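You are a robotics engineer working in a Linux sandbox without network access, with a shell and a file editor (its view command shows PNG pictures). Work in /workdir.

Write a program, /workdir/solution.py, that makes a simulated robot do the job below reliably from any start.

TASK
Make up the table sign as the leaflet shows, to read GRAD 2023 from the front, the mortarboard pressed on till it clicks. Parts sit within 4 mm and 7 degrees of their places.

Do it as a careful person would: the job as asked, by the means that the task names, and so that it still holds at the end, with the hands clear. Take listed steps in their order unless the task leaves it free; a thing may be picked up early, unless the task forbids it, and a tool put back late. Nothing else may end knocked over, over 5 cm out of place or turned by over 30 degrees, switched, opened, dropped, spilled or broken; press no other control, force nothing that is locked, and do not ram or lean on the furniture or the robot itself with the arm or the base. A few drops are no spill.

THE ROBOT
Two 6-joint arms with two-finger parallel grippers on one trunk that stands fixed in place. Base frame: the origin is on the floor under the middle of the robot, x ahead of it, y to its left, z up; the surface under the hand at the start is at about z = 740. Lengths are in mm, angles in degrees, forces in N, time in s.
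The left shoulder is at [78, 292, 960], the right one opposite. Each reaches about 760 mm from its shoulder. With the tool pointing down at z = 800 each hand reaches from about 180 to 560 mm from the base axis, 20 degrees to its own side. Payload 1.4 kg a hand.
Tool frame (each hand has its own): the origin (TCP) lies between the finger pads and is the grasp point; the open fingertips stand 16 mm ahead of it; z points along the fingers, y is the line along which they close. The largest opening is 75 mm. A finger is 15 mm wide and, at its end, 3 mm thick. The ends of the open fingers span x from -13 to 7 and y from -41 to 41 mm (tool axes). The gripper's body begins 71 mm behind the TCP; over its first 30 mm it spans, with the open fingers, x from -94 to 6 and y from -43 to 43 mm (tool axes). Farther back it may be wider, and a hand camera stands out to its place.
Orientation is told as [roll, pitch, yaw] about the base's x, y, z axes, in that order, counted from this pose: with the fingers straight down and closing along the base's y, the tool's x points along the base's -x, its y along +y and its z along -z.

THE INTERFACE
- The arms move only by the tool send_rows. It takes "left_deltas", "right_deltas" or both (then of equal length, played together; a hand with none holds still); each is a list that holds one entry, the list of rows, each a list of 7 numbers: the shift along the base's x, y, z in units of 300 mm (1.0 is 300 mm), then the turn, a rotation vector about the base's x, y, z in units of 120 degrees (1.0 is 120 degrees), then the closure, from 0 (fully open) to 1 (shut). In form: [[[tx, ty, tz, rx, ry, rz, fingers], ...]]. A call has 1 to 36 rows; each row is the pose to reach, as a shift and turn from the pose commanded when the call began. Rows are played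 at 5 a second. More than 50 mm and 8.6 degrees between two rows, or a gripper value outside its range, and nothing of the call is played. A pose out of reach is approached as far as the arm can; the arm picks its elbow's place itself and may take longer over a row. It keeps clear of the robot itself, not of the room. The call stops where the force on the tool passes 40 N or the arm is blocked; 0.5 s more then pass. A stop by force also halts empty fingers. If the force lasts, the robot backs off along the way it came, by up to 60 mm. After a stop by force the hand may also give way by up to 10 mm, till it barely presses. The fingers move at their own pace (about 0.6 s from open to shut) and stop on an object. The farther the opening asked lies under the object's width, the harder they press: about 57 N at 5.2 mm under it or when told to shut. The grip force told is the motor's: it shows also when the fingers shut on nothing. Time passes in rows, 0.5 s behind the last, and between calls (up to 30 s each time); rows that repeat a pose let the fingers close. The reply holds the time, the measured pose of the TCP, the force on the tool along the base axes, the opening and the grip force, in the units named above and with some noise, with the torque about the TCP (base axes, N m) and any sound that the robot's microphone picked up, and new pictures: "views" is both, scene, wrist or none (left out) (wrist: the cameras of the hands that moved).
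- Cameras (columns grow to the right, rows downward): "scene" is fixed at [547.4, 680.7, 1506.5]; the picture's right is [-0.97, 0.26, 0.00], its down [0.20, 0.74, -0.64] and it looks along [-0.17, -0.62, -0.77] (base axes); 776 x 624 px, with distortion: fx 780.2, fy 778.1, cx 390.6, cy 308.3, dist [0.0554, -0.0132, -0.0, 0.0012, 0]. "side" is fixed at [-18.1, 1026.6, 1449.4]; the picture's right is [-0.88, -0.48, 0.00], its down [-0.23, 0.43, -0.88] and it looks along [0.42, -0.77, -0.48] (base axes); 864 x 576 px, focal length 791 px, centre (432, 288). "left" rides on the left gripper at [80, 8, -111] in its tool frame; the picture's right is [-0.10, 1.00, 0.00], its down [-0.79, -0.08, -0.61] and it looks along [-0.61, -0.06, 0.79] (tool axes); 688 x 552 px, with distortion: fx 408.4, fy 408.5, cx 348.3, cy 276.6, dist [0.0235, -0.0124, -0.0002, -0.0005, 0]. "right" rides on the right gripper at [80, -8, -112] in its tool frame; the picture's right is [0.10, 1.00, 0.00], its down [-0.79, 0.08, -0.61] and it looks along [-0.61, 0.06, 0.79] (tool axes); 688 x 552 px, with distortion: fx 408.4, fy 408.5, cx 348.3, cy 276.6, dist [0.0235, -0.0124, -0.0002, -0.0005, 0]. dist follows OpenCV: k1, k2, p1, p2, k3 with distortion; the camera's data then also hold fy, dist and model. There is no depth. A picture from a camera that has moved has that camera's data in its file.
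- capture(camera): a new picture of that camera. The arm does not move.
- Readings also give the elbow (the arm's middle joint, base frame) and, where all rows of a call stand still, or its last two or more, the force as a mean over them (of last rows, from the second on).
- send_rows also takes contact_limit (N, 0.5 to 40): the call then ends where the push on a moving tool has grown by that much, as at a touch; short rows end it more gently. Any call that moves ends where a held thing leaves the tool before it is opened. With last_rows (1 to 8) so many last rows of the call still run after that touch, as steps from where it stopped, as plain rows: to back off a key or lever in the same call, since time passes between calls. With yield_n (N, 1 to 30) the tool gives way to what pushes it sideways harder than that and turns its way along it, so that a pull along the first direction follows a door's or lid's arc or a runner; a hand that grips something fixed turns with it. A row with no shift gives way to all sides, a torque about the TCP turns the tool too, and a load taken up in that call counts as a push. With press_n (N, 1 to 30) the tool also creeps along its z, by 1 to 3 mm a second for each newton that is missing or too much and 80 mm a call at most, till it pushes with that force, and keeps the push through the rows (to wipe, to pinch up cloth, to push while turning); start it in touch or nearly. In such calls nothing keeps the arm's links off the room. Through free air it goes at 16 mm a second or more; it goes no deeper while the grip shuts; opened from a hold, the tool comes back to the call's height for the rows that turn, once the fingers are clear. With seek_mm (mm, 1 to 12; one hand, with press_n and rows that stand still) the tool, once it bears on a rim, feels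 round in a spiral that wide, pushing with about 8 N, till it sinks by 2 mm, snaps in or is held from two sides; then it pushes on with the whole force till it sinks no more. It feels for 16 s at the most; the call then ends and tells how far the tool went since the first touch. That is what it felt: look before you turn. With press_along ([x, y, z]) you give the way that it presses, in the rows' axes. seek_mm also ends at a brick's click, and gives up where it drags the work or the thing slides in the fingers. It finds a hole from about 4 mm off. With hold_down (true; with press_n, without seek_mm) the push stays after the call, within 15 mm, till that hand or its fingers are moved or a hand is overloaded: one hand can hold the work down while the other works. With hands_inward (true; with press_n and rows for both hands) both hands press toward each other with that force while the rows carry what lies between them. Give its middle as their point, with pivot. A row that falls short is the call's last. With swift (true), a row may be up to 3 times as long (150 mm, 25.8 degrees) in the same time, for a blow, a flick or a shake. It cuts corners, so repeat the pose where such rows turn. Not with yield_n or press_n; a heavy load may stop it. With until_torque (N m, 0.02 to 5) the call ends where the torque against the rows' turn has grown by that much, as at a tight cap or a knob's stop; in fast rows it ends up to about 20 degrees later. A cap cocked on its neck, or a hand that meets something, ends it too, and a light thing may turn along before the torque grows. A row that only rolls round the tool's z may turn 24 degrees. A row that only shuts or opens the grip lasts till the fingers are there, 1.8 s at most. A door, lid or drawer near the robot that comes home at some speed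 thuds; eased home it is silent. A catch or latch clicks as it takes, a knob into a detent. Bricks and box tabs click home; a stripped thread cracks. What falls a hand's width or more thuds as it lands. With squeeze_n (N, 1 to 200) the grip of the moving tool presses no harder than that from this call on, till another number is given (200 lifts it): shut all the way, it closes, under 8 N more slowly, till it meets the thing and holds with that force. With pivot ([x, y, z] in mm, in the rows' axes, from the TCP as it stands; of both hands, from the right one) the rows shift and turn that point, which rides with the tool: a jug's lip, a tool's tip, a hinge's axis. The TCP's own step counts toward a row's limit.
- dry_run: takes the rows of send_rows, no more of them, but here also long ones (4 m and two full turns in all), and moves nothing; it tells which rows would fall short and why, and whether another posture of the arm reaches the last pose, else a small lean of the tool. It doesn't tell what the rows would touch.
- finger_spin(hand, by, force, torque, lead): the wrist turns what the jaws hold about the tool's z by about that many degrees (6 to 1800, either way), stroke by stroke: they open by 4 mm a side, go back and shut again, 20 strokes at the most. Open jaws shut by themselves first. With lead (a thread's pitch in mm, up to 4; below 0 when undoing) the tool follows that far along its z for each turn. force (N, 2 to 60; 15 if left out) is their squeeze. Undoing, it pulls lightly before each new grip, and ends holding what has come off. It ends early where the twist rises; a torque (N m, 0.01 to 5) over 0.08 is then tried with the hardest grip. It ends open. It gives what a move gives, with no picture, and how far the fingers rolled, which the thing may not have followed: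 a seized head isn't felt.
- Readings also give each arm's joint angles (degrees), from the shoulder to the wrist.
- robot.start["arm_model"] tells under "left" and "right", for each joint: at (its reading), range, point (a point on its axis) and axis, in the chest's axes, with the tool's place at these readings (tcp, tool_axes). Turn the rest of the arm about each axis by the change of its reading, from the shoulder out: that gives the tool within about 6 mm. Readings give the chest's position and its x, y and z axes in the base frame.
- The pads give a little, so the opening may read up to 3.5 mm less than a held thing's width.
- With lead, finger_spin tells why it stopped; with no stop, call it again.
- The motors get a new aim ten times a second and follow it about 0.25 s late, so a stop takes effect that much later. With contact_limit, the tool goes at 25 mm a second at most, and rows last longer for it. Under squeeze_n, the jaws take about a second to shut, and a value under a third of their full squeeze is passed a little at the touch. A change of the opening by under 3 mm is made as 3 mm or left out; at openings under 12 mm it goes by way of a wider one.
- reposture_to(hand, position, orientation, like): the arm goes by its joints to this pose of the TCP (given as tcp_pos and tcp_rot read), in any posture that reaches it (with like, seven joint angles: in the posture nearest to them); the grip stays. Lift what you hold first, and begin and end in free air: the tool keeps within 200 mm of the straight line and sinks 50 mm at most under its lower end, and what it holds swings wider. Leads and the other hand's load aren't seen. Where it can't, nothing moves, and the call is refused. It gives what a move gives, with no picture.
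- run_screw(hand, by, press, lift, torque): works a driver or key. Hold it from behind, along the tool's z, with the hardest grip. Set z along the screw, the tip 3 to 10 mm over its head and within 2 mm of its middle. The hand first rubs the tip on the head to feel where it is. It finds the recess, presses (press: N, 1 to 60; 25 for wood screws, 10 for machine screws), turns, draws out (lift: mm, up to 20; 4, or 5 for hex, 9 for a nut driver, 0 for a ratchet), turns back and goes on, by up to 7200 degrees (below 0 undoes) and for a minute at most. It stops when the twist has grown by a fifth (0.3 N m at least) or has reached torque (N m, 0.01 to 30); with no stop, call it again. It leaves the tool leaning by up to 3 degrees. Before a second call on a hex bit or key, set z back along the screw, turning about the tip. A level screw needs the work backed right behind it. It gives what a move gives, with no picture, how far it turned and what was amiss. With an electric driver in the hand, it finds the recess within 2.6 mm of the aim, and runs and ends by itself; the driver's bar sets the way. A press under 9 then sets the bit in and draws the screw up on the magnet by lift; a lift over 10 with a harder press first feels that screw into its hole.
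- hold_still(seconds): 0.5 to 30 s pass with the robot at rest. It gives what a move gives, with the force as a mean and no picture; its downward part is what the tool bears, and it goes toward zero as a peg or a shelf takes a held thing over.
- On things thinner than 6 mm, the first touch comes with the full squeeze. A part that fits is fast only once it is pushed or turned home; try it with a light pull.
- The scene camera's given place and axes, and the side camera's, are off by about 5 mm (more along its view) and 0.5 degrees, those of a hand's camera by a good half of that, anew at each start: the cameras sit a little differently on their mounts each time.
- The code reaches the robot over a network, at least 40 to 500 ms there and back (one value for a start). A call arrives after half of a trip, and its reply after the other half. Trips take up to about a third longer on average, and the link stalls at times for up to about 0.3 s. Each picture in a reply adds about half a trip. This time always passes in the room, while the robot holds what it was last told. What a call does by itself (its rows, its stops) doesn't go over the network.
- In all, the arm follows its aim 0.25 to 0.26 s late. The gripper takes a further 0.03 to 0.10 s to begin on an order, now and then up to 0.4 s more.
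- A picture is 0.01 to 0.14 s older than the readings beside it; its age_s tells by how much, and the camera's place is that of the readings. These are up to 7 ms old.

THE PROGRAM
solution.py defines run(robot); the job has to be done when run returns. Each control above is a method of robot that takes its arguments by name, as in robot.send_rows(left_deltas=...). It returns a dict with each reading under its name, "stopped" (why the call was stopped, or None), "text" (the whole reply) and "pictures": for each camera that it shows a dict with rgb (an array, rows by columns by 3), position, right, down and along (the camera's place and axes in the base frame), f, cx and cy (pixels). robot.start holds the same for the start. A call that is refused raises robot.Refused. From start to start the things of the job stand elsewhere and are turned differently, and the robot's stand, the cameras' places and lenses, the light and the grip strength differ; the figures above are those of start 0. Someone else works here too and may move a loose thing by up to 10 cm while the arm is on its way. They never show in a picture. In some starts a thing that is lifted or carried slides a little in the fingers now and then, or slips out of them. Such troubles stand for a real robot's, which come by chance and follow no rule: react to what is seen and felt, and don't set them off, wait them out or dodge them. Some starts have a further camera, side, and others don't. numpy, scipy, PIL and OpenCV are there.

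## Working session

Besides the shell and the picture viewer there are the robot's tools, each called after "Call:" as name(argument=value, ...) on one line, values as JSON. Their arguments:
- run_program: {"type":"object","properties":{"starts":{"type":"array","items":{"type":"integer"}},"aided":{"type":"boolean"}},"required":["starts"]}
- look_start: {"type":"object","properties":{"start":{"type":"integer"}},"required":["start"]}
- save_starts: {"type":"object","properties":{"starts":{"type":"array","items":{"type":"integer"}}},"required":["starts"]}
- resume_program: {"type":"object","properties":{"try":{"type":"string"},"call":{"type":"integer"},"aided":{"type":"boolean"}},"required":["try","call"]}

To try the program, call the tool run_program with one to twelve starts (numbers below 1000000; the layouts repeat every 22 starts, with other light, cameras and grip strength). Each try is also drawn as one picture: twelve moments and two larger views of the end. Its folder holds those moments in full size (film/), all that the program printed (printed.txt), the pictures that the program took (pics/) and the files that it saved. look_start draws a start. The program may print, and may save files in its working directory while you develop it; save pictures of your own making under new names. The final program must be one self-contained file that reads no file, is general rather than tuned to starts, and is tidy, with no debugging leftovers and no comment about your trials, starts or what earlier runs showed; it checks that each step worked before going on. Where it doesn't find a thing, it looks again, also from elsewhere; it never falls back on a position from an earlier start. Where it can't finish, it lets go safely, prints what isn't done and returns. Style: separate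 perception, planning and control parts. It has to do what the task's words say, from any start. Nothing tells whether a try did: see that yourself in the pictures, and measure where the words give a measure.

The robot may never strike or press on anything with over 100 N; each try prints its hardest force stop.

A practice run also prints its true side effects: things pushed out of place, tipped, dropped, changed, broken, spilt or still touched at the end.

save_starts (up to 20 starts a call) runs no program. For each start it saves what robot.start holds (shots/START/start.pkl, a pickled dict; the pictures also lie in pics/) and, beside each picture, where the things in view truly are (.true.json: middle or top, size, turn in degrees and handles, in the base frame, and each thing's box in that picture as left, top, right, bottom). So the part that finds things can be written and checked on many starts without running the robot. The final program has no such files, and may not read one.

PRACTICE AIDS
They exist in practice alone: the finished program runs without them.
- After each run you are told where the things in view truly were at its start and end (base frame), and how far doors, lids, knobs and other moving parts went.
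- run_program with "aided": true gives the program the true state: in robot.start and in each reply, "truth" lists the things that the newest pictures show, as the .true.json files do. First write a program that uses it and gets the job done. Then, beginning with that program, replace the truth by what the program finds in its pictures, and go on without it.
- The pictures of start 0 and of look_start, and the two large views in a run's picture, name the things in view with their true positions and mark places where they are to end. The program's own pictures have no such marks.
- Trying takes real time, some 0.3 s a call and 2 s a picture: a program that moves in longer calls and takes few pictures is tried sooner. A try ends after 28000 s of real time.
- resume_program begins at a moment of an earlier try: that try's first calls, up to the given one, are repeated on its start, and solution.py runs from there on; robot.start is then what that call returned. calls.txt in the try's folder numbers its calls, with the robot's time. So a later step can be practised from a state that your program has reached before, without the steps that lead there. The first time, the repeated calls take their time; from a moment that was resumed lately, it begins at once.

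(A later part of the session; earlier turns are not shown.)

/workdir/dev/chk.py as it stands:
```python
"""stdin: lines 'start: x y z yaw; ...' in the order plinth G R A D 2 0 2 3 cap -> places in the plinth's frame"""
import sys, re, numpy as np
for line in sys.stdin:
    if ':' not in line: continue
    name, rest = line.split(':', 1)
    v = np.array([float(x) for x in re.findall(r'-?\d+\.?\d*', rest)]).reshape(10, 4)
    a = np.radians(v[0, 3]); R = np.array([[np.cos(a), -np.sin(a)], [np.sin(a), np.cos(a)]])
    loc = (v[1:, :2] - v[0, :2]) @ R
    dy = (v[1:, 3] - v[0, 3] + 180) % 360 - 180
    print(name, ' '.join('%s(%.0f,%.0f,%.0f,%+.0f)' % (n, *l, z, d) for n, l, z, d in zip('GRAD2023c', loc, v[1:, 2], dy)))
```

Call:
run_program(starts=[321,322,323,324,325,326,327,328,329,330,331,332])

```text
start 321: the program ran to its end; ended at 943 s after 500 calls; force stops 0; side effects: none; picture: runs/049_start321/film.png
truly, at the start (base frame, mm): sign plinth middle [590.0, -83.0, 779.0], turned 93.0 degrees; g-shaped letter middle [689.0, -374.0, 748.0], turned -89.0 degrees; r-shaped letter middle [557.0, 121.0, 748.0], turned -85.0 degrees; a-shaped letter middle [613.0, -291.0, 748.0], turned -83.0 degrees; d-shaped letter middle [573.0, 245.0, 748.0], turned -109.0 degrees; two-shaped numeral middle [359.0, -297.0, 748.0], turned -66.0 degrees; zero-shaped numeral middle [449.0, 244.0, 748.0], turned -69.0 degrees; two-shaped numeral middle [391.0, 10.0, 748.0], turned -79.0 degrees; three-shaped numeral middle [476.0, -421.0, 748.0], turned -103.0 degrees; mortarboard middle [469.0, -158.0, 751.0], turned 88.0 degrees
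truly, at the end (base frame, mm): sign plinth middle [357.0, -72.0, 779.0], turned 113.0 degrees; g-shaped letter middle [368.0, -175.0, 846.0], turned 113.0 degrees; r-shaped letter middle [343.0, -114.0, 846.0], turned 113.0 degrees; a-shaped letter middle [317.0, -54.0, 846.0], turned 113.0 degrees; d-shaped letter middle [291.0, 8.0, 846.0], turned 113.0 degrees; two-shaped numeral middle [389.0, -69.0, 781.0], turned 113.0 degrees; zero-shaped numeral middle [408.0, -115.0, 781.0], turned 113.0 degrees; two-shaped numeral middle [427.0, -162.0, 781.0], turned 113.0 degrees; three-shaped numeral middle [369.0, -23.0, 781.0], turned 112.0 degrees; mortarboard middle [352.0, 38.0, 791.0], turned 113.0 degrees
Trouble: the 2 isn't where it was
The sign is made up.

start 322: the program ran to its end; ended at 965 s after 542 calls; force stops 0; side effects: none; picture: runs/049_start322/film.png
truly, at the start (base frame, mm): sign plinth middle [463.0, -34.0, 779.0], turned -171.0 degrees; g-shaped letter middle [557.0, -395.0, 748.0], turned -83.0 degrees; r-shaped letter middle [667.0, 105.0, 748.0], turned -71.0 degrees; a-shaped letter middle [550.0, -178.0, 748.0], turned -62.0 degrees; d-shaped letter middle [624.0, 247.0, 748.0], turned -79.0 degrees; two-shaped numeral middle [335.0, -210.0, 748.0], turned -63.0 degrees; zero-shaped numeral middle [407.0, 233.0, 748.0], turned -117.0 degrees; two-shaped numeral middle [558.0, 148.0, 748.0], turned -122.0 degrees; three-shaped numeral middle [506.0, -291.0, 748.0], turned -80.0 degrees; mortarboard middle [344.0, -302.0, 751.0], turned -74.0 degrees
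truly, at the end (base frame, mm): sign plinth middle [382.0, -26.0, 779.0], turned 130.0 degrees; g-shaped letter middle [422.0, -122.0, 846.0], turned 129.0 degrees; r-shaped letter middle [381.0, -71.0, 846.0], turned 130.0 degrees; a-shaped letter middle [338.0, -20.0, 846.0], turned 130.0 degrees; d-shaped letter middle [295.0, 30.0, 846.0], turned 130.0 degrees; two-shaped numeral middle [411.0, -14.0, 781.0], turned 130.0 degrees; zero-shaped numeral middle [443.0, -53.0, 781.0], turned 130.0 degrees; two-shaped numeral middle [475.0, -91.0, 781.0], turned 130.0 degrees; three-shaped numeral middle [379.0, 24.0, 781.0], turned 129.0 degrees; mortarboard middle [345.0, 78.0, 791.0], turned 130.0 degrees
Trouble: the R has slid in the fingers
Trouble: the R isn't where it should be
Trouble: the R has slid in the fingers
Trouble: the 2 isn't where it was
The sign is made up.

start 323: the program ran to its end; ended at 983 s after 527 calls; force stops 0; side effects: none; picture: runs/049_start323/film.png
truly, at the start (base frame, mm): sign plinth middle [573.0, -66.0, 779.0], turned -79.0 degrees; g-shaped letter middle [647.0, -383.0, 748.0], turned -128.0 degrees; r-shaped letter middle [563.0, 142.0, 748.0], turned -96.0 degrees; a-shaped letter middle [668.0, -282.0, 748.0], turned -89.0 degrees; d-shaped letter middle [560.0, 265.0, 748.0], turned -75.0 degrees; two-shaped numeral middle [487.0, -286.0, 748.0], turned -119.0 degrees; zero-shaped numeral middle [315.0, 112.0, 748.0], turned -46.0 degrees; two-shaped numeral middle [360.0, 16.0, 748.0], turned -99.0 degrees; three-shaped numeral middle [511.0, -362.0, 748.0], turned -95.0 degrees; mortarboard middle [312.0, -146.0, 751.0], turned 141.0 degrees
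truly, at the end (base frame, mm): sign plinth middle [335.0, 58.0, 779.0], turned -62.0 degrees; g-shaped letter middle [315.0, 160.0, 846.0], turned -62.0 degrees; r-shaped letter middle [346.0, 102.0, 846.0], turned -62.0 degrees; a-shaped letter middle [377.0, 44.0, 846.0], turned -62.0 degrees; d-shaped letter middle [408.0, -14.0, 846.0], turned -62.0 degrees; two-shaped numeral middle [304.0, 52.0, 781.0], turned -62.0 degrees; zero-shaped numeral middle [281.0, 96.0, 781.0], turned -61.0 degrees; two-shaped numeral middle [257.0, 140.0, 781.0], turned -62.0 degrees; three-shaped numeral middle [328.0, 8.0, 781.0], turned -62.0 degrees; mortarboard middle [351.0, -51.0, 791.0], turned -62.0 degrees
The sign is made up.

start 324: the program ran to its end; ended at 880 s after 512 calls; force stops 0; side effects: none; picture: runs/049_start324/film.png
truly, at the start (base frame, mm): sign plinth middle [507.0, -79.0, 779.0], turned 93.0 degrees; g-shaped letter middle [592.0, -414.0, 748.0], turned -80.0 degrees; r-shaped letter middle [598.0, 155.0, 748.0], turned -78.0 degrees; a-shaped letter middle [566.0, -284.0, 748.0], turned -92.0 degrees; d-shaped letter middle [638.0, 239.0, 748.0], turned -82.0 degrees; two-shaped numeral middle [395.0, -285.0, 748.0], turned -58.0 degrees; zero-shaped numeral middle [352.0, 215.0, 748.0], turned -52.0 degrees; two-shaped numeral middle [445.0, 134.0, 748.0], turned -81.0 degrees; three-shaped numeral middle [479.0, -406.0, 748.0], turned -104.0 degrees; mortarboard middle [330.0, -170.0, 751.0], turned 45.0 degrees
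truly, at the end (base frame, mm): sign plinth middle [366.0, 94.0, 779.0], turned 91.0 degrees; g-shaped letter middle [338.0, -6.0, 846.0], turned 91.0 degrees; r-shaped letter middle [337.0, 60.0, 846.0], turned 91.0 degrees; a-shaped letter middle [336.0, 126.0, 846.0], turned 91.0 degrees; d-shaped letter middle [335.0, 192.0, 846.0], turned 91.0 degrees; two-shaped numeral middle [396.0, 85.0, 781.0], turned 91.0 degrees; zero-shaped numeral middle [397.0, 35.0, 781.0], turned 91.0 degrees; two-shaped numeral middle [398.0, -15.0, 781.0], turned 91.0 degrees; three-shaped numeral middle [396.0, 135.0, 781.0], turned 91.0 degrees; mortarboard middle [403.0, 198.0, 791.0], turned 91.0 degrees
Trouble: the 2 isn't where it was
The sign is made up.

start 325: the program ran to its end; ended at 887 s after 508 calls; force stops 0; side effects: none; picture: runs/049_start325/film.png
truly, at the start (base frame, mm): sign plinth middle [514.0, 67.0, 779.0], turned -179.0 degrees; g-shaped letter middle [609.0, -264.0, 748.0], turned -90.0 degrees; r-shaped letter middle [571.0, 205.0, 748.0], turned -54.0 degrees; a-shaped letter middle [609.0, -155.0, 748.0], turned -91.0 degrees; d-shaped letter middle [703.0, 305.0, 748.0], turned -100.0 degrees; two-shaped numeral middle [364.0, -148.0, 748.0], turned -68.0 degrees; zero-shaped numeral middle [530.0, 365.0, 748.0], turned -62.0 degrees; two-shaped numeral middle [462.0, 265.0, 748.0], turned -123.0 degrees; three-shaped numeral middle [471.0, -314.0, 748.0], turned -88.0 degrees; mortarboard middle [323.0, -60.0, 751.0], turned -149.0 degrees
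truly, at the end (base frame, mm): sign plinth middle [326.0, -41.0, 779.0], turned 121.0 degrees; g-shaped letter middle [351.0, -141.0, 846.0], turned 121.0 degrees; r-shaped letter middle [317.0, -84.0, 846.0], turned 121.0 degrees; a-shaped letter middle [283.0, -28.0, 846.0], turned 121.0 degrees; d-shaped letter middle [249.0, 29.0, 846.0], turned 121.0 degrees; two-shaped numeral middle [356.0, -33.0, 781.0], turned 121.0 degrees; zero-shaped numeral middle [382.0, -76.0, 781.0], turned 121.0 degrees; two-shaped numeral middle [408.0, -119.0, 781.0], turned 121.0 degrees; three-shaped numeral middle [330.0, 10.0, 781.0], turned 121.0 degrees; mortarboard middle [305.0, 68.0, 791.0], turned 121.0 degrees
Trouble: the cap isn't where it was
Trouble: the G has slid in the fingers
The sign is made up.

start 326: the program ran to its end; ended at 901 s after 501 calls; force stops 0; side effects: none; picture: runs/049_start326/film.png
truly, at the start (base frame, mm): sign plinth middle [602.0, -90.0, 779.0], turned -87.0 degrees; g-shaped letter middle [652.0, -431.0, 748.0], turned -126.0 degrees; r-shaped letter middle [552.0, 122.0, 748.0], turned -80.0 degrees; a-shaped letter middle [554.0, -292.0, 748.0], turned -86.0 degrees; d-shaped letter middle [661.0, 195.0, 748.0], turned -93.0 degrees; two-shaped numeral middle [440.0, -322.0, 748.0], turned -107.0 degrees; zero-shaped numeral middle [523.0, 217.0, 748.0], turned -91.0 degrees; two-shaped numeral middle [395.0, -27.0, 748.0], turned -76.0 degrees; three-shaped numeral middle [534.0, -360.0, 748.0], turned -82.0 degrees; mortarboard middle [374.0, -111.0, 751.0], turned 80.0 degrees
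truly, at the end (base frame, mm): sign plinth middle [362.0, 96.0, 779.0], turned -51.0 degrees; g-shaped letter middle [323.0, 191.0, 846.0], turned -51.0 degrees; r-shaped letter middle [365.0, 140.0, 846.0], turned -51.0 degrees; a-shaped letter middle [406.0, 89.0, 846.0], turned -51.0 degrees; d-shaped letter middle [448.0, 38.0, 846.0], turned -51.0 degrees; two-shaped numeral middle [333.0, 84.0, 781.0], turned -51.0 degrees; zero-shaped numeral middle [302.0, 123.0, 781.0], turned -51.0 degrees; two-shaped numeral middle [270.0, 161.0, 781.0], turned -51.0 degrees; three-shaped numeral middle [365.0, 45.0, 781.0], turned -51.0 degrees; mortarboard middle [399.0, -9.0, 791.0], turned -51.0 degrees
The sign is made up.

start 327: the program ran to its end; ended at 1060 s after 562 calls; force stops 0; side effects: none; picture: runs/049_start327/film.png
truly, at the start (base frame, mm): sign plinth middle [590.0, -41.0, 779.0], turned 116.0 degrees; g-shaped letter middle [584.0, -422.0, 748.0], turned -83.0 degrees; r-shaped letter middle [582.0, 175.0, 748.0], turned -89.0 degrees; a-shaped letter middle [656.0, -250.0, 748.0], turned -86.0 degrees; d-shaped letter middle [566.0, 258.0, 748.0], turned -97.0 degrees; two-shaped numeral middle [475.0, -287.0, 748.0], turned -108.0 degrees; zero-shaped numeral middle [379.0, 220.0, 748.0], turned -59.0 degrees; two-shaped numeral middle [358.0, 58.0, 748.0], turned -58.0 degrees; three-shaped numeral middle [380.0, -243.0, 748.0], turned -49.0 degrees; mortarboard middle [383.0, -108.0, 751.0], turned 73.0 degrees
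truly, at the end (base frame, mm): sign plinth middle [340.0, 20.0, 779.0], turned 80.0 degrees; g-shaped letter middle [292.0, -72.0, 846.0], turned 80.0 degrees; r-shaped letter middle [304.0, -7.0, 846.0], turned 79.0 degrees; a-shaped letter middle [316.0, 58.0, 846.0], turned 80.0 degrees; d-shaped letter middle [328.0, 123.0, 846.0], turned 80.0 degrees; two-shaped numeral middle [368.0, 6.0, 781.0], turned 80.0 degrees; zero-shaped numeral middle [358.0, -43.0, 781.0], turned 80.0 degrees; two-shaped numeral middle [349.0, -93.0, 781.0], turned 80.0 degrees; three-shaped numeral middle [377.0, 55.0, 781.0], turned 79.0 degrees; mortarboard middle [396.0, 115.0, 791.0], turned 79.0 degrees
Trouble: the plinth isn't where it was
Trouble: the D slipped from the left hand
The sign is made up.

start 328: the program ran to its end; ended at 847 s after 500 calls; force stops 0; side effects: none; picture: runs/049_start328/film.png
truly, at the start (base frame, mm): sign plinth middle [461.0, -9.0, 779.0], turned 150.0 degrees; g-shaped letter middle [641.0, -398.0, 748.0], turned -80.0 degrees; r-shaped letter middle [558.0, 173.0, 748.0], turned -99.0 degrees; a-shaped letter middle [546.0, -225.0, 748.0], turned -86.0 degrees; d-shaped letter middle [679.0, 256.0, 748.0], turned -102.0 degrees; two-shaped numeral middle [423.0, -290.0, 748.0], turned -103.0 degrees; zero-shaped numeral middle [422.0, 251.0, 748.0], turned -92.0 degrees; two-shaped numeral middle [421.0, 183.0, 748.0], turned -113.0 degrees; three-shaped numeral middle [513.0, -372.0, 748.0], turned -46.0 degrees; mortarboard middle [417.0, -194.0, 751.0], turned 19.0 degrees
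truly, at the end (base frame, mm): sign plinth middle [334.0, 42.0, 779.0], turned 110.0 degrees; g-shaped letter middle [340.0, -61.0, 846.0], turned 110.0 degrees; r-shaped letter middle [318.0, 1.0, 846.0], turned 111.0 degrees; a-shaped letter middle [295.0, 63.0, 846.0], turned 111.0 degrees; d-shaped letter middle [272.0, 125.0, 846.0], turned 110.0 degrees; two-shaped numeral middle [365.0, 44.0, 781.0], turned 110.0 degrees; zero-shaped numeral middle [383.0, -2.0, 781.0], turned 110.0 degrees; two-shaped numeral middle [400.0, -49.0, 781.0], turned 110.0 degrees; three-shaped numeral middle [349.0, 91.0, 781.0], turned 110.0 degrees; mortarboard middle [334.0, 153.0, 791.0], turned 110.0 degrees
Trouble: the 2 has slid in the fingers
The sign is made up.

start 329: the program ran to its end; ended at 959 s after 509 calls; force stops 0; side effects: none; picture: runs/049_start329/film.png
truly, at the start (base frame, mm): sign plinth middle [582.0, -107.0, 779.0], turned -65.0 degrees; g-shaped letter middle [552.0, -450.0, 748.0], turned -87.0 degrees; r-shaped letter middle [549.0, 103.0, 748.0], turned -77.0 degrees; a-shaped letter middle [646.0, -320.0, 748.0], turned -77.0 degrees; d-shaped letter middle [563.0, 199.0, 748.0], turned -93.0 degrees; two-shaped numeral middle [535.0, -328.0, 748.0], turned -128.0 degrees; zero-shaped numeral middle [350.0, 181.0, 748.0], turned -64.0 degrees; two-shaped numeral middle [437.0, 100.0, 748.0], turned -92.0 degrees; three-shaped numeral middle [324.0, -279.0, 748.0], turned -71.0 degrees; mortarboard middle [358.0, -72.0, 751.0], turned -108.0 degrees
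truly, at the end (base frame, mm): sign plinth middle [351.0, 36.0, 779.0], turned -61.0 degrees; g-shaped letter middle [330.0, 137.0, 846.0], turned -61.0 degrees; r-shaped letter middle [362.0, 79.0, 846.0], turned -61.0 degrees; a-shaped letter middle [393.0, 21.0, 846.0], turned -61.0 degrees; d-shaped letter middle [425.0, -36.0, 846.0], turned -61.0 degrees; two-shaped numeral middle [273.0, 117.0, 781.0], turned -61.0 degrees; zero-shaped numeral middle [297.0, 73.0, 781.0], turned -61.0 degrees; two-shaped numeral middle [320.0, 29.0, 781.0], turned -61.0 degrees; three-shaped numeral middle [345.0, -14.0, 781.0], turned -61.0 degrees; mortarboard middle [368.0, -74.0, 791.0], turned -61.0 degrees
The sign is made up.

start 330: the program ran to its end; ended at 840 s after 481 calls; force stops 0; side effects: none; picture: runs/049_start330/film.png
truly, at the start (base frame, mm): sign plinth middle [482.0, 68.0, 779.0], turned -13.0 degrees; g-shaped letter middle [671.0, -337.0, 748.0], turned -71.0 degrees; r-shaped letter middle [591.0, 206.0, 748.0], turned -89.0 degrees; a-shaped letter middle [563.0, -223.0, 748.0], turned -84.0 degrees; d-shaped letter middle [630.0, 311.0, 748.0], turned -104.0 degrees; two-shaped numeral middle [575.0, -154.0, 748.0], turned -87.0 degrees; zero-shaped numeral middle [441.0, 313.0, 748.0], turned -62.0 degrees; two-shaped numeral middle [471.0, 231.0, 748.0], turned -109.0 degrees; three-shaped numeral middle [358.0, -300.0, 748.0], turned -63.0 degrees; mortarboard middle [516.0, -76.0, 751.0], turned 167.0 degrees
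truly, at the end (base frame, mm): sign plinth middle [360.0, 45.0, 779.0], turned 47.0 degrees; g-shaped letter middle [270.0, -6.0, 846.0], turned 47.0 degrees; r-shaped letter middle [316.0, 41.0, 846.0], turned 47.0 degrees; a-shaped letter middle [360.0, 90.0, 846.0], turned 47.0 degrees; d-shaped letter middle [406.0, 138.0, 846.0], turned 47.0 degrees; two-shaped numeral middle [376.0, 18.0, 781.0], turned 47.0 degrees; zero-shaped numeral middle [341.0, -19.0, 781.0], turned 47.0 degrees; two-shaped numeral middle [307.0, -55.0, 781.0], turned 47.0 degrees; three-shaped numeral middle [410.0, 54.0, 781.0], turned 47.0 degrees; mortarboard middle [459.0, 94.0, 791.0], turned 47.0 degrees
The sign is made up.

start 331: the program ran to its end; ended at 930 s after 560 calls; force stops 0; side effects: none; picture: runs/049_start331/film.png
truly, at the start (base frame, mm): sign plinth middle [450.0, -1.0, 779.0], turned 180.0 degrees; g-shaped letter middle [576.0, -414.0, 748.0], turned -90.0 degrees; r-shaped letter middle [584.0, 134.0, 748.0], turned -79.0 degrees; a-shaped letter middle [624.0, -264.0, 748.0], turned -104.0 degrees; d-shaped letter middle [701.0, 173.0, 748.0], turned -101.0 degrees; two-shaped numeral middle [509.0, -206.0, 748.0], turned -89.0 degrees; zero-shaped numeral middle [480.0, 217.0, 748.0], turned -76.0 degrees; two-shaped numeral middle [583.0, 229.0, 748.0], turned -124.0 degrees; three-shaped numeral middle [380.0, -248.0, 748.0], turned -88.0 degrees; mortarboard middle [392.0, -150.0, 751.0], turned -138.0 degrees
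truly, at the end (base frame, mm): sign plinth middle [344.0, 94.0, 779.0], turned 123.0 degrees; g-shaped letter middle [372.0, -5.0, 846.0], turned 123.0 degrees; r-shaped letter middle [337.0, 50.0, 846.0], turned 123.0 degrees; a-shaped letter middle [301.0, 106.0, 846.0], turned 123.0 degrees; d-shaped letter middle [266.0, 162.0, 846.0], turned 123.0 degrees; two-shaped numeral middle [374.0, 102.0, 781.0], turned 122.0 degrees; zero-shaped numeral middle [401.0, 60.0, 781.0], turned 123.0 degrees; two-shaped numeral middle [428.0, 18.0, 781.0], turned 123.0 degrees; three-shaped numeral middle [347.0, 145.0, 781.0], turned 122.0 degrees; mortarboard middle [320.0, 202.0, 791.0], turned 122.0 degrees
Trouble: the 2 has slid in the fingers
Trouble: the left hand is held up
The sign is made up.

start 332: the program ran to its end; ended at 900 s after 466 calls; force stops 0; side effects: none; picture: runs/049_start332/film.png
truly, at the start (base frame, mm): sign plinth middle [516.0, 48.0, 779.0], turned -89.0 degrees; g-shaped letter middle [605.0, -293.0, 748.0], turned -122.0 degrees; r-shaped letter middle [562.0, 271.0, 748.0], turned -97.0 degrees; a-shaped letter middle [610.0, -167.0, 748.0], turned -49.0 degrees; d-shaped letter middle [577.0, 398.0, 748.0], turned -114.0 degrees; two-shaped numeral middle [399.0, -189.0, 748.0], turned -112.0 degrees; zero-shaped numeral middle [435.0, 334.0, 748.0], turned -103.0 degrees; two-shaped numeral middle [388.0, 223.0, 748.0], turned -123.0 degrees; three-shaped numeral middle [487.0, -186.0, 748.0], turned -75.0 degrees; mortarboard middle [390.0, -44.0, 751.0], turned 177.0 degrees
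truly, at the end (base frame, mm): sign plinth middle [352.0, 43.0, 779.0], turned -69.0 degrees; g-shaped letter middle [344.0, 146.0, 846.0], turned -69.0 degrees; r-shaped letter middle [368.0, 85.0, 846.0], turned -69.0 degrees; a-shaped letter middle [392.0, 23.0, 846.0], turned -69.0 degrees; d-shaped letter middle [416.0, -38.0, 846.0], turned -68.0 degrees; two-shaped numeral middle [284.0, 134.0, 781.0], turned -68.0 degrees; zero-shaped numeral middle [303.0, 87.0, 781.0], turned -68.0 degrees; two-shaped numeral middle [321.0, 41.0, 781.0], turned -68.0 degrees; three-shaped numeral middle [339.0, -6.0, 781.0], turned -68.0 degrees; mortarboard middle [354.0, -67.0, 791.0], turned -69.0 degrees
Trouble: the D has slid in the fingers
Trouble: the 2 has slid in the fingers
The sign is made up.
```

```bash
cd /workdir; python3 dev/chk.py <<'E'
321: 357 -72 779 113; 368 -175 846 113; 343 -114 846 113; 317 -54 846 113; 291 8 846 113; 389 -69 781 113; 408 -115 781 113; 427 -162 781 113; 369 -23 781 112; 352 38 791 113
322: 382 -26 779 130; 422 -122 846 129; 381 -71 846 130; 338 -20 846 130; 295 30 846 130; 411 -14 781 130; 443 -53 781 130; 475 -91 781 130; 379 24 781 129; 345 78 791 130
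323: 335 58 779 -62; 315 160 846 -62; 346 102 846 -62; 377 44 846 -62; 408 -14 846 -62; 304 52 781 -62; 281 96 781 -61; 257 140 781 -62; 328 8 781 -62; 351 -51 791 -62
324: 366 94 779 91; 338 -6 846 91; 337 60 846 91; 336 126 846 91; 335 192 846 91; 396 85 781 91; 397 35 781 91; 398 -15 781 91; 396 135 781 91; 403 198 791 91
325: 326 -41 779 121; 351 -141 846 121; 317 -84 846 121; 283 -28 846 121; 249 29 846 121; 356 -33 781 121; 382 -76 781 121; 408 -119 781 121; 330 10 781 121; 305 68 791 121
326: 362 96 779 -51; 323 191 846 -51; 365 140 846 -51; 406 89 846 -51; 448 38 846 -51; 333 84 781 -51; 302 123 781 -51; 270 161 781 -51; 365 45 781 -51; 399 -9 791 -51
327: 340 20 779 80; 292 -72 846 80; 304 -7 846 79; 316 58 846 80; 328 123 846 80; 368 6 781 80; 358 -43 781 80; 349 -93 781 80; 377 55 781 79; 396 115 791 79
328: 334 42 779 110; 340 -61 846 110; 318 1 846 111; 295 63 846 111; 272 125 846 110; 365 44 781 110; 383 -2 781 110; 400 -49 781 110; 349 91 781 110; 334 153 791 110
329: 351 36 779 -61; 330 137 846 -61; 362 79 846 -61; 393 21 846 -61; 425 -36 846 -61; 273 117 781 -61; 297 73 781 -61; 320 29 781 -61; 345 -14 781 -61; 368 -74 791 -61
330: 360 45 779 47; 270 -6 846 47; 316 41 846 47; 360 90 846 47; 406 138 846 47; 376 18 781 47; 341 -19 781 47; 307 -55 781 47; 410 54 781 47; 459 94 791 47
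331: 344 94 779 123; 372 -5 846 123; 337 50 846 123; 301 106 846 123; 266 162 846 123; 374 102 781 122; 401 60 781 123; 428 18 781 123; 347 145 781 122; 320 202 791 122
332: 352 43 779 -69; 344 146 846 -69; 368 85 846 -69; 392 23 846 -69; 416 -38 846 -68; 284 134 781 -68; 303 87 781 -68; 321 41 781 -68; 339 -6 781 -68; 354 -67 791 -69
E
cmp solution.py /tmp/final_049.py && echo same; ls runs/049_start327; head -5 runs/049_start327/calls.txt; for d in runs/049_*; do echo $d $(grep -ciE "click" $d/calls.txt) $(grep -ciE "thud" $d/calls.txt); done
```

```text
321 G(-99,30,846,+0) R(-33,29,846,+0) A(32,30,846,+0) D(99,29,846,+0) 2(-10,-31,781,+0) 0(-60,-30,781,+0) 2(-110,-29,781,+0) 3(40,-30,781,-1) c(103,-38,791,+0)
322 G(-99,31,846,-1) R(-34,30,846,+0) A(33,30,846,+0) D(99,31,846,+0) 2(-9,-30,781,+0) 0(-60,-29,781,+0) 2(-110,-29,781,+0) 3(40,-30,781,-1) c(103,-39,791,+0)
323 G(-99,30,846,+0) R(-34,30,846,+0) A(32,31,846,+0) D(98,31,846,+0) 2(-9,-30,781,+0) 0(-59,-30,781,+1) 2(-109,-30,781,+0) 3(41,-30,781,+0) c(104,-37,791,+0)
324 G(-99,30,846,+0) R(-33,30,846,+0) A(33,29,846,+0) D(99,29,846,+0) 2(-10,-30,781,+0) 0(-60,-30,781,+0) 2(-110,-30,781,+0) 3(40,-31,781,+0) c(103,-39,791,+0)
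325 G(-99,30,846,+0) R(-32,30,846,+0) A(33,30,846,+0) D(100,30,846,+0) 2(-9,-30,781,+0) 0(-59,-30,781,+0) 2(-109,-30,781,+0) 3(42,-30,781,+0) c(104,-38,791,+0)
326 G(-98,29,846,+0) R(-32,30,846,+0) A(33,30,846,+0) D(99,30,846,+0) 2(-9,-30,781,+0) 0(-59,-30,781,+0) 2(-108,-31,781,+0) 3(42,-30,781,+0) c(105,-37,791,+0)
327 G(-99,31,846,+0) R(-33,31,846,-1) A(33,30,846,+0) D(99,30,846,+0) 2(-9,-30,781,+0) 0(-59,-29,781,+0) 2(-110,-28,781,+0) 3(41,-30,781,-1) c(103,-39,791,-1)
328 G(-99,30,846,+0) R(-33,29,846,+1) A(33,29,846,+1) D(99,30,846,+0) 2(-9,-30,781,+0) 0(-58,-31,781,+0) 2(-108,-31,781,+0) 3(41,-31,781,+0) c(104,-38,791,+0)
329 G(-99,31,846,+0) R(-32,30,846,+0) A(33,29,846,+0) D(99,30,846,+0) 2(-109,-29,781,+0) 0(-59,-29,781,+0) 2(-9,-31,781,+0) 3(41,-29,781,+0) c(104,-38,791,+0)
330 G(-99,31,846,+0) R(-33,29,846,+0) A(33,31,846,+0) D(99,30,846,+0) 2(-9,-30,781,+0) 0(-60,-30,781,+0) 2(-109,-29,781,+0) 3(41,-30,781,+0) c(103,-39,791,+0)
331 G(-98,30,846,+0) R(-33,30,846,+0) A(33,30,846,+0) D(100,28,846,+0) 2(-10,-30,781,-1) 0(-60,-29,781,+0) 2(-109,-29,781,+0) 3(41,-30,781,-1) c(104,-39,791,-1)
332 G(-99,29,846,+0) R(-33,30,846,+0) A(33,30,846,+0) D(99,31,846,+1) 2(-109,-31,781,+1) 0(-59,-30,781,+1) 2(-9,-30,781,+1) 3(41,-30,781,+1) c(103,-38,791,+0)
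same
calls.txt
film
film.png
pics
printed.txt
solution.py
1 9.8 s reposture_to
2 13.0 s send_rows
3 13.9 s reposture_to
4 15.9 s send_rows
5 16.1 s capture
runs/049_start321 0 0
runs/049_start322 0 0
runs/049_start323 0 0
runs/049_start324 0 0
runs/049_start325 0 0
runs/049_start326 0 0
runs/049_start327 0 0
runs/049_start328 0 0
runs/049_start329 0 0
runs/049_start330 0 0
runs/049_start331 0 0
runs/049_start332 0 0
```

View /workdir/runs/049_start327/film.png

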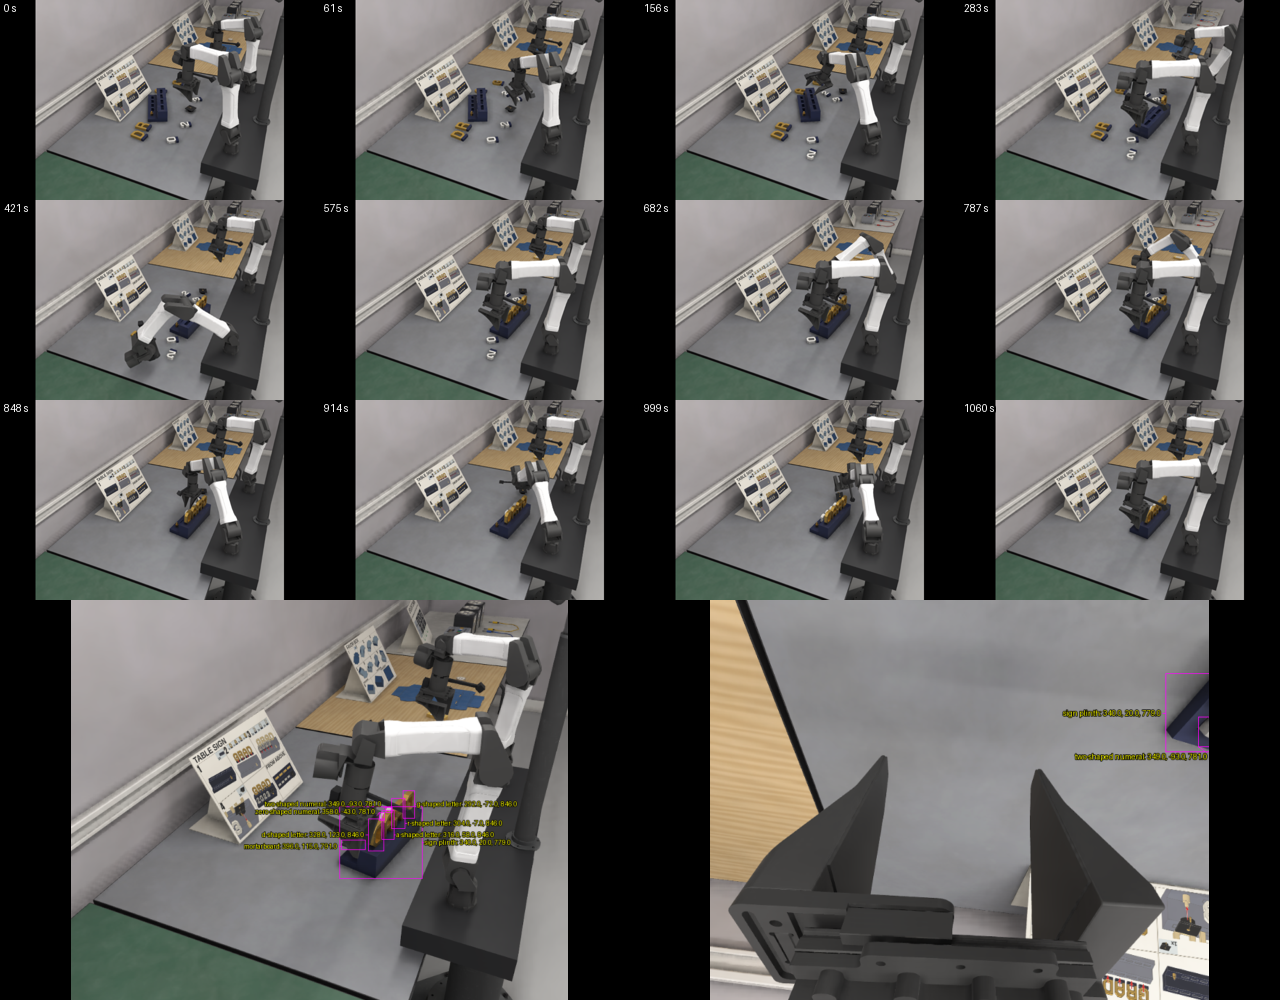

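View /workdir/runs/049_start331/film.png

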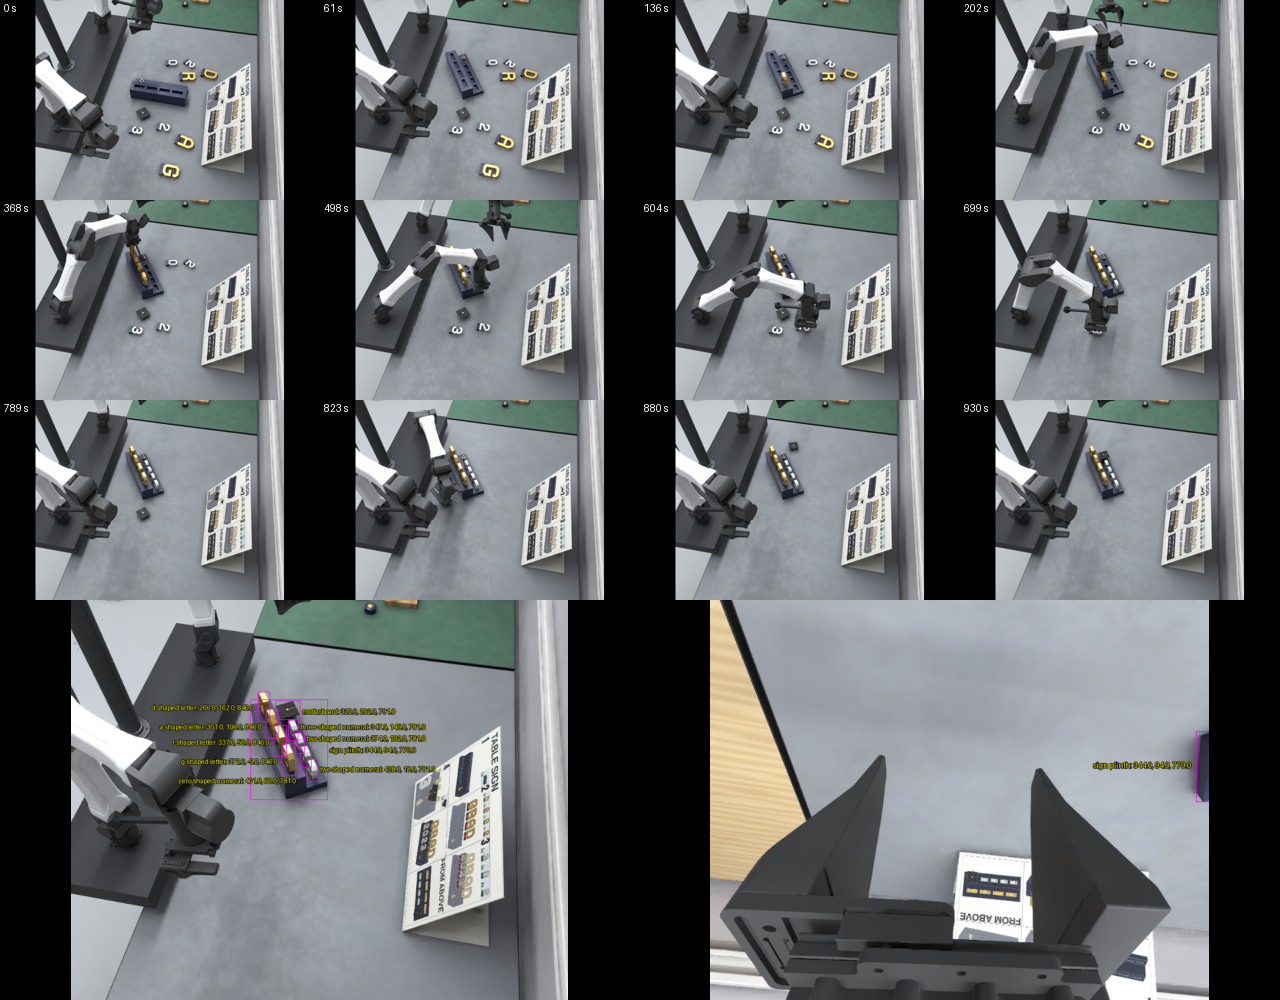

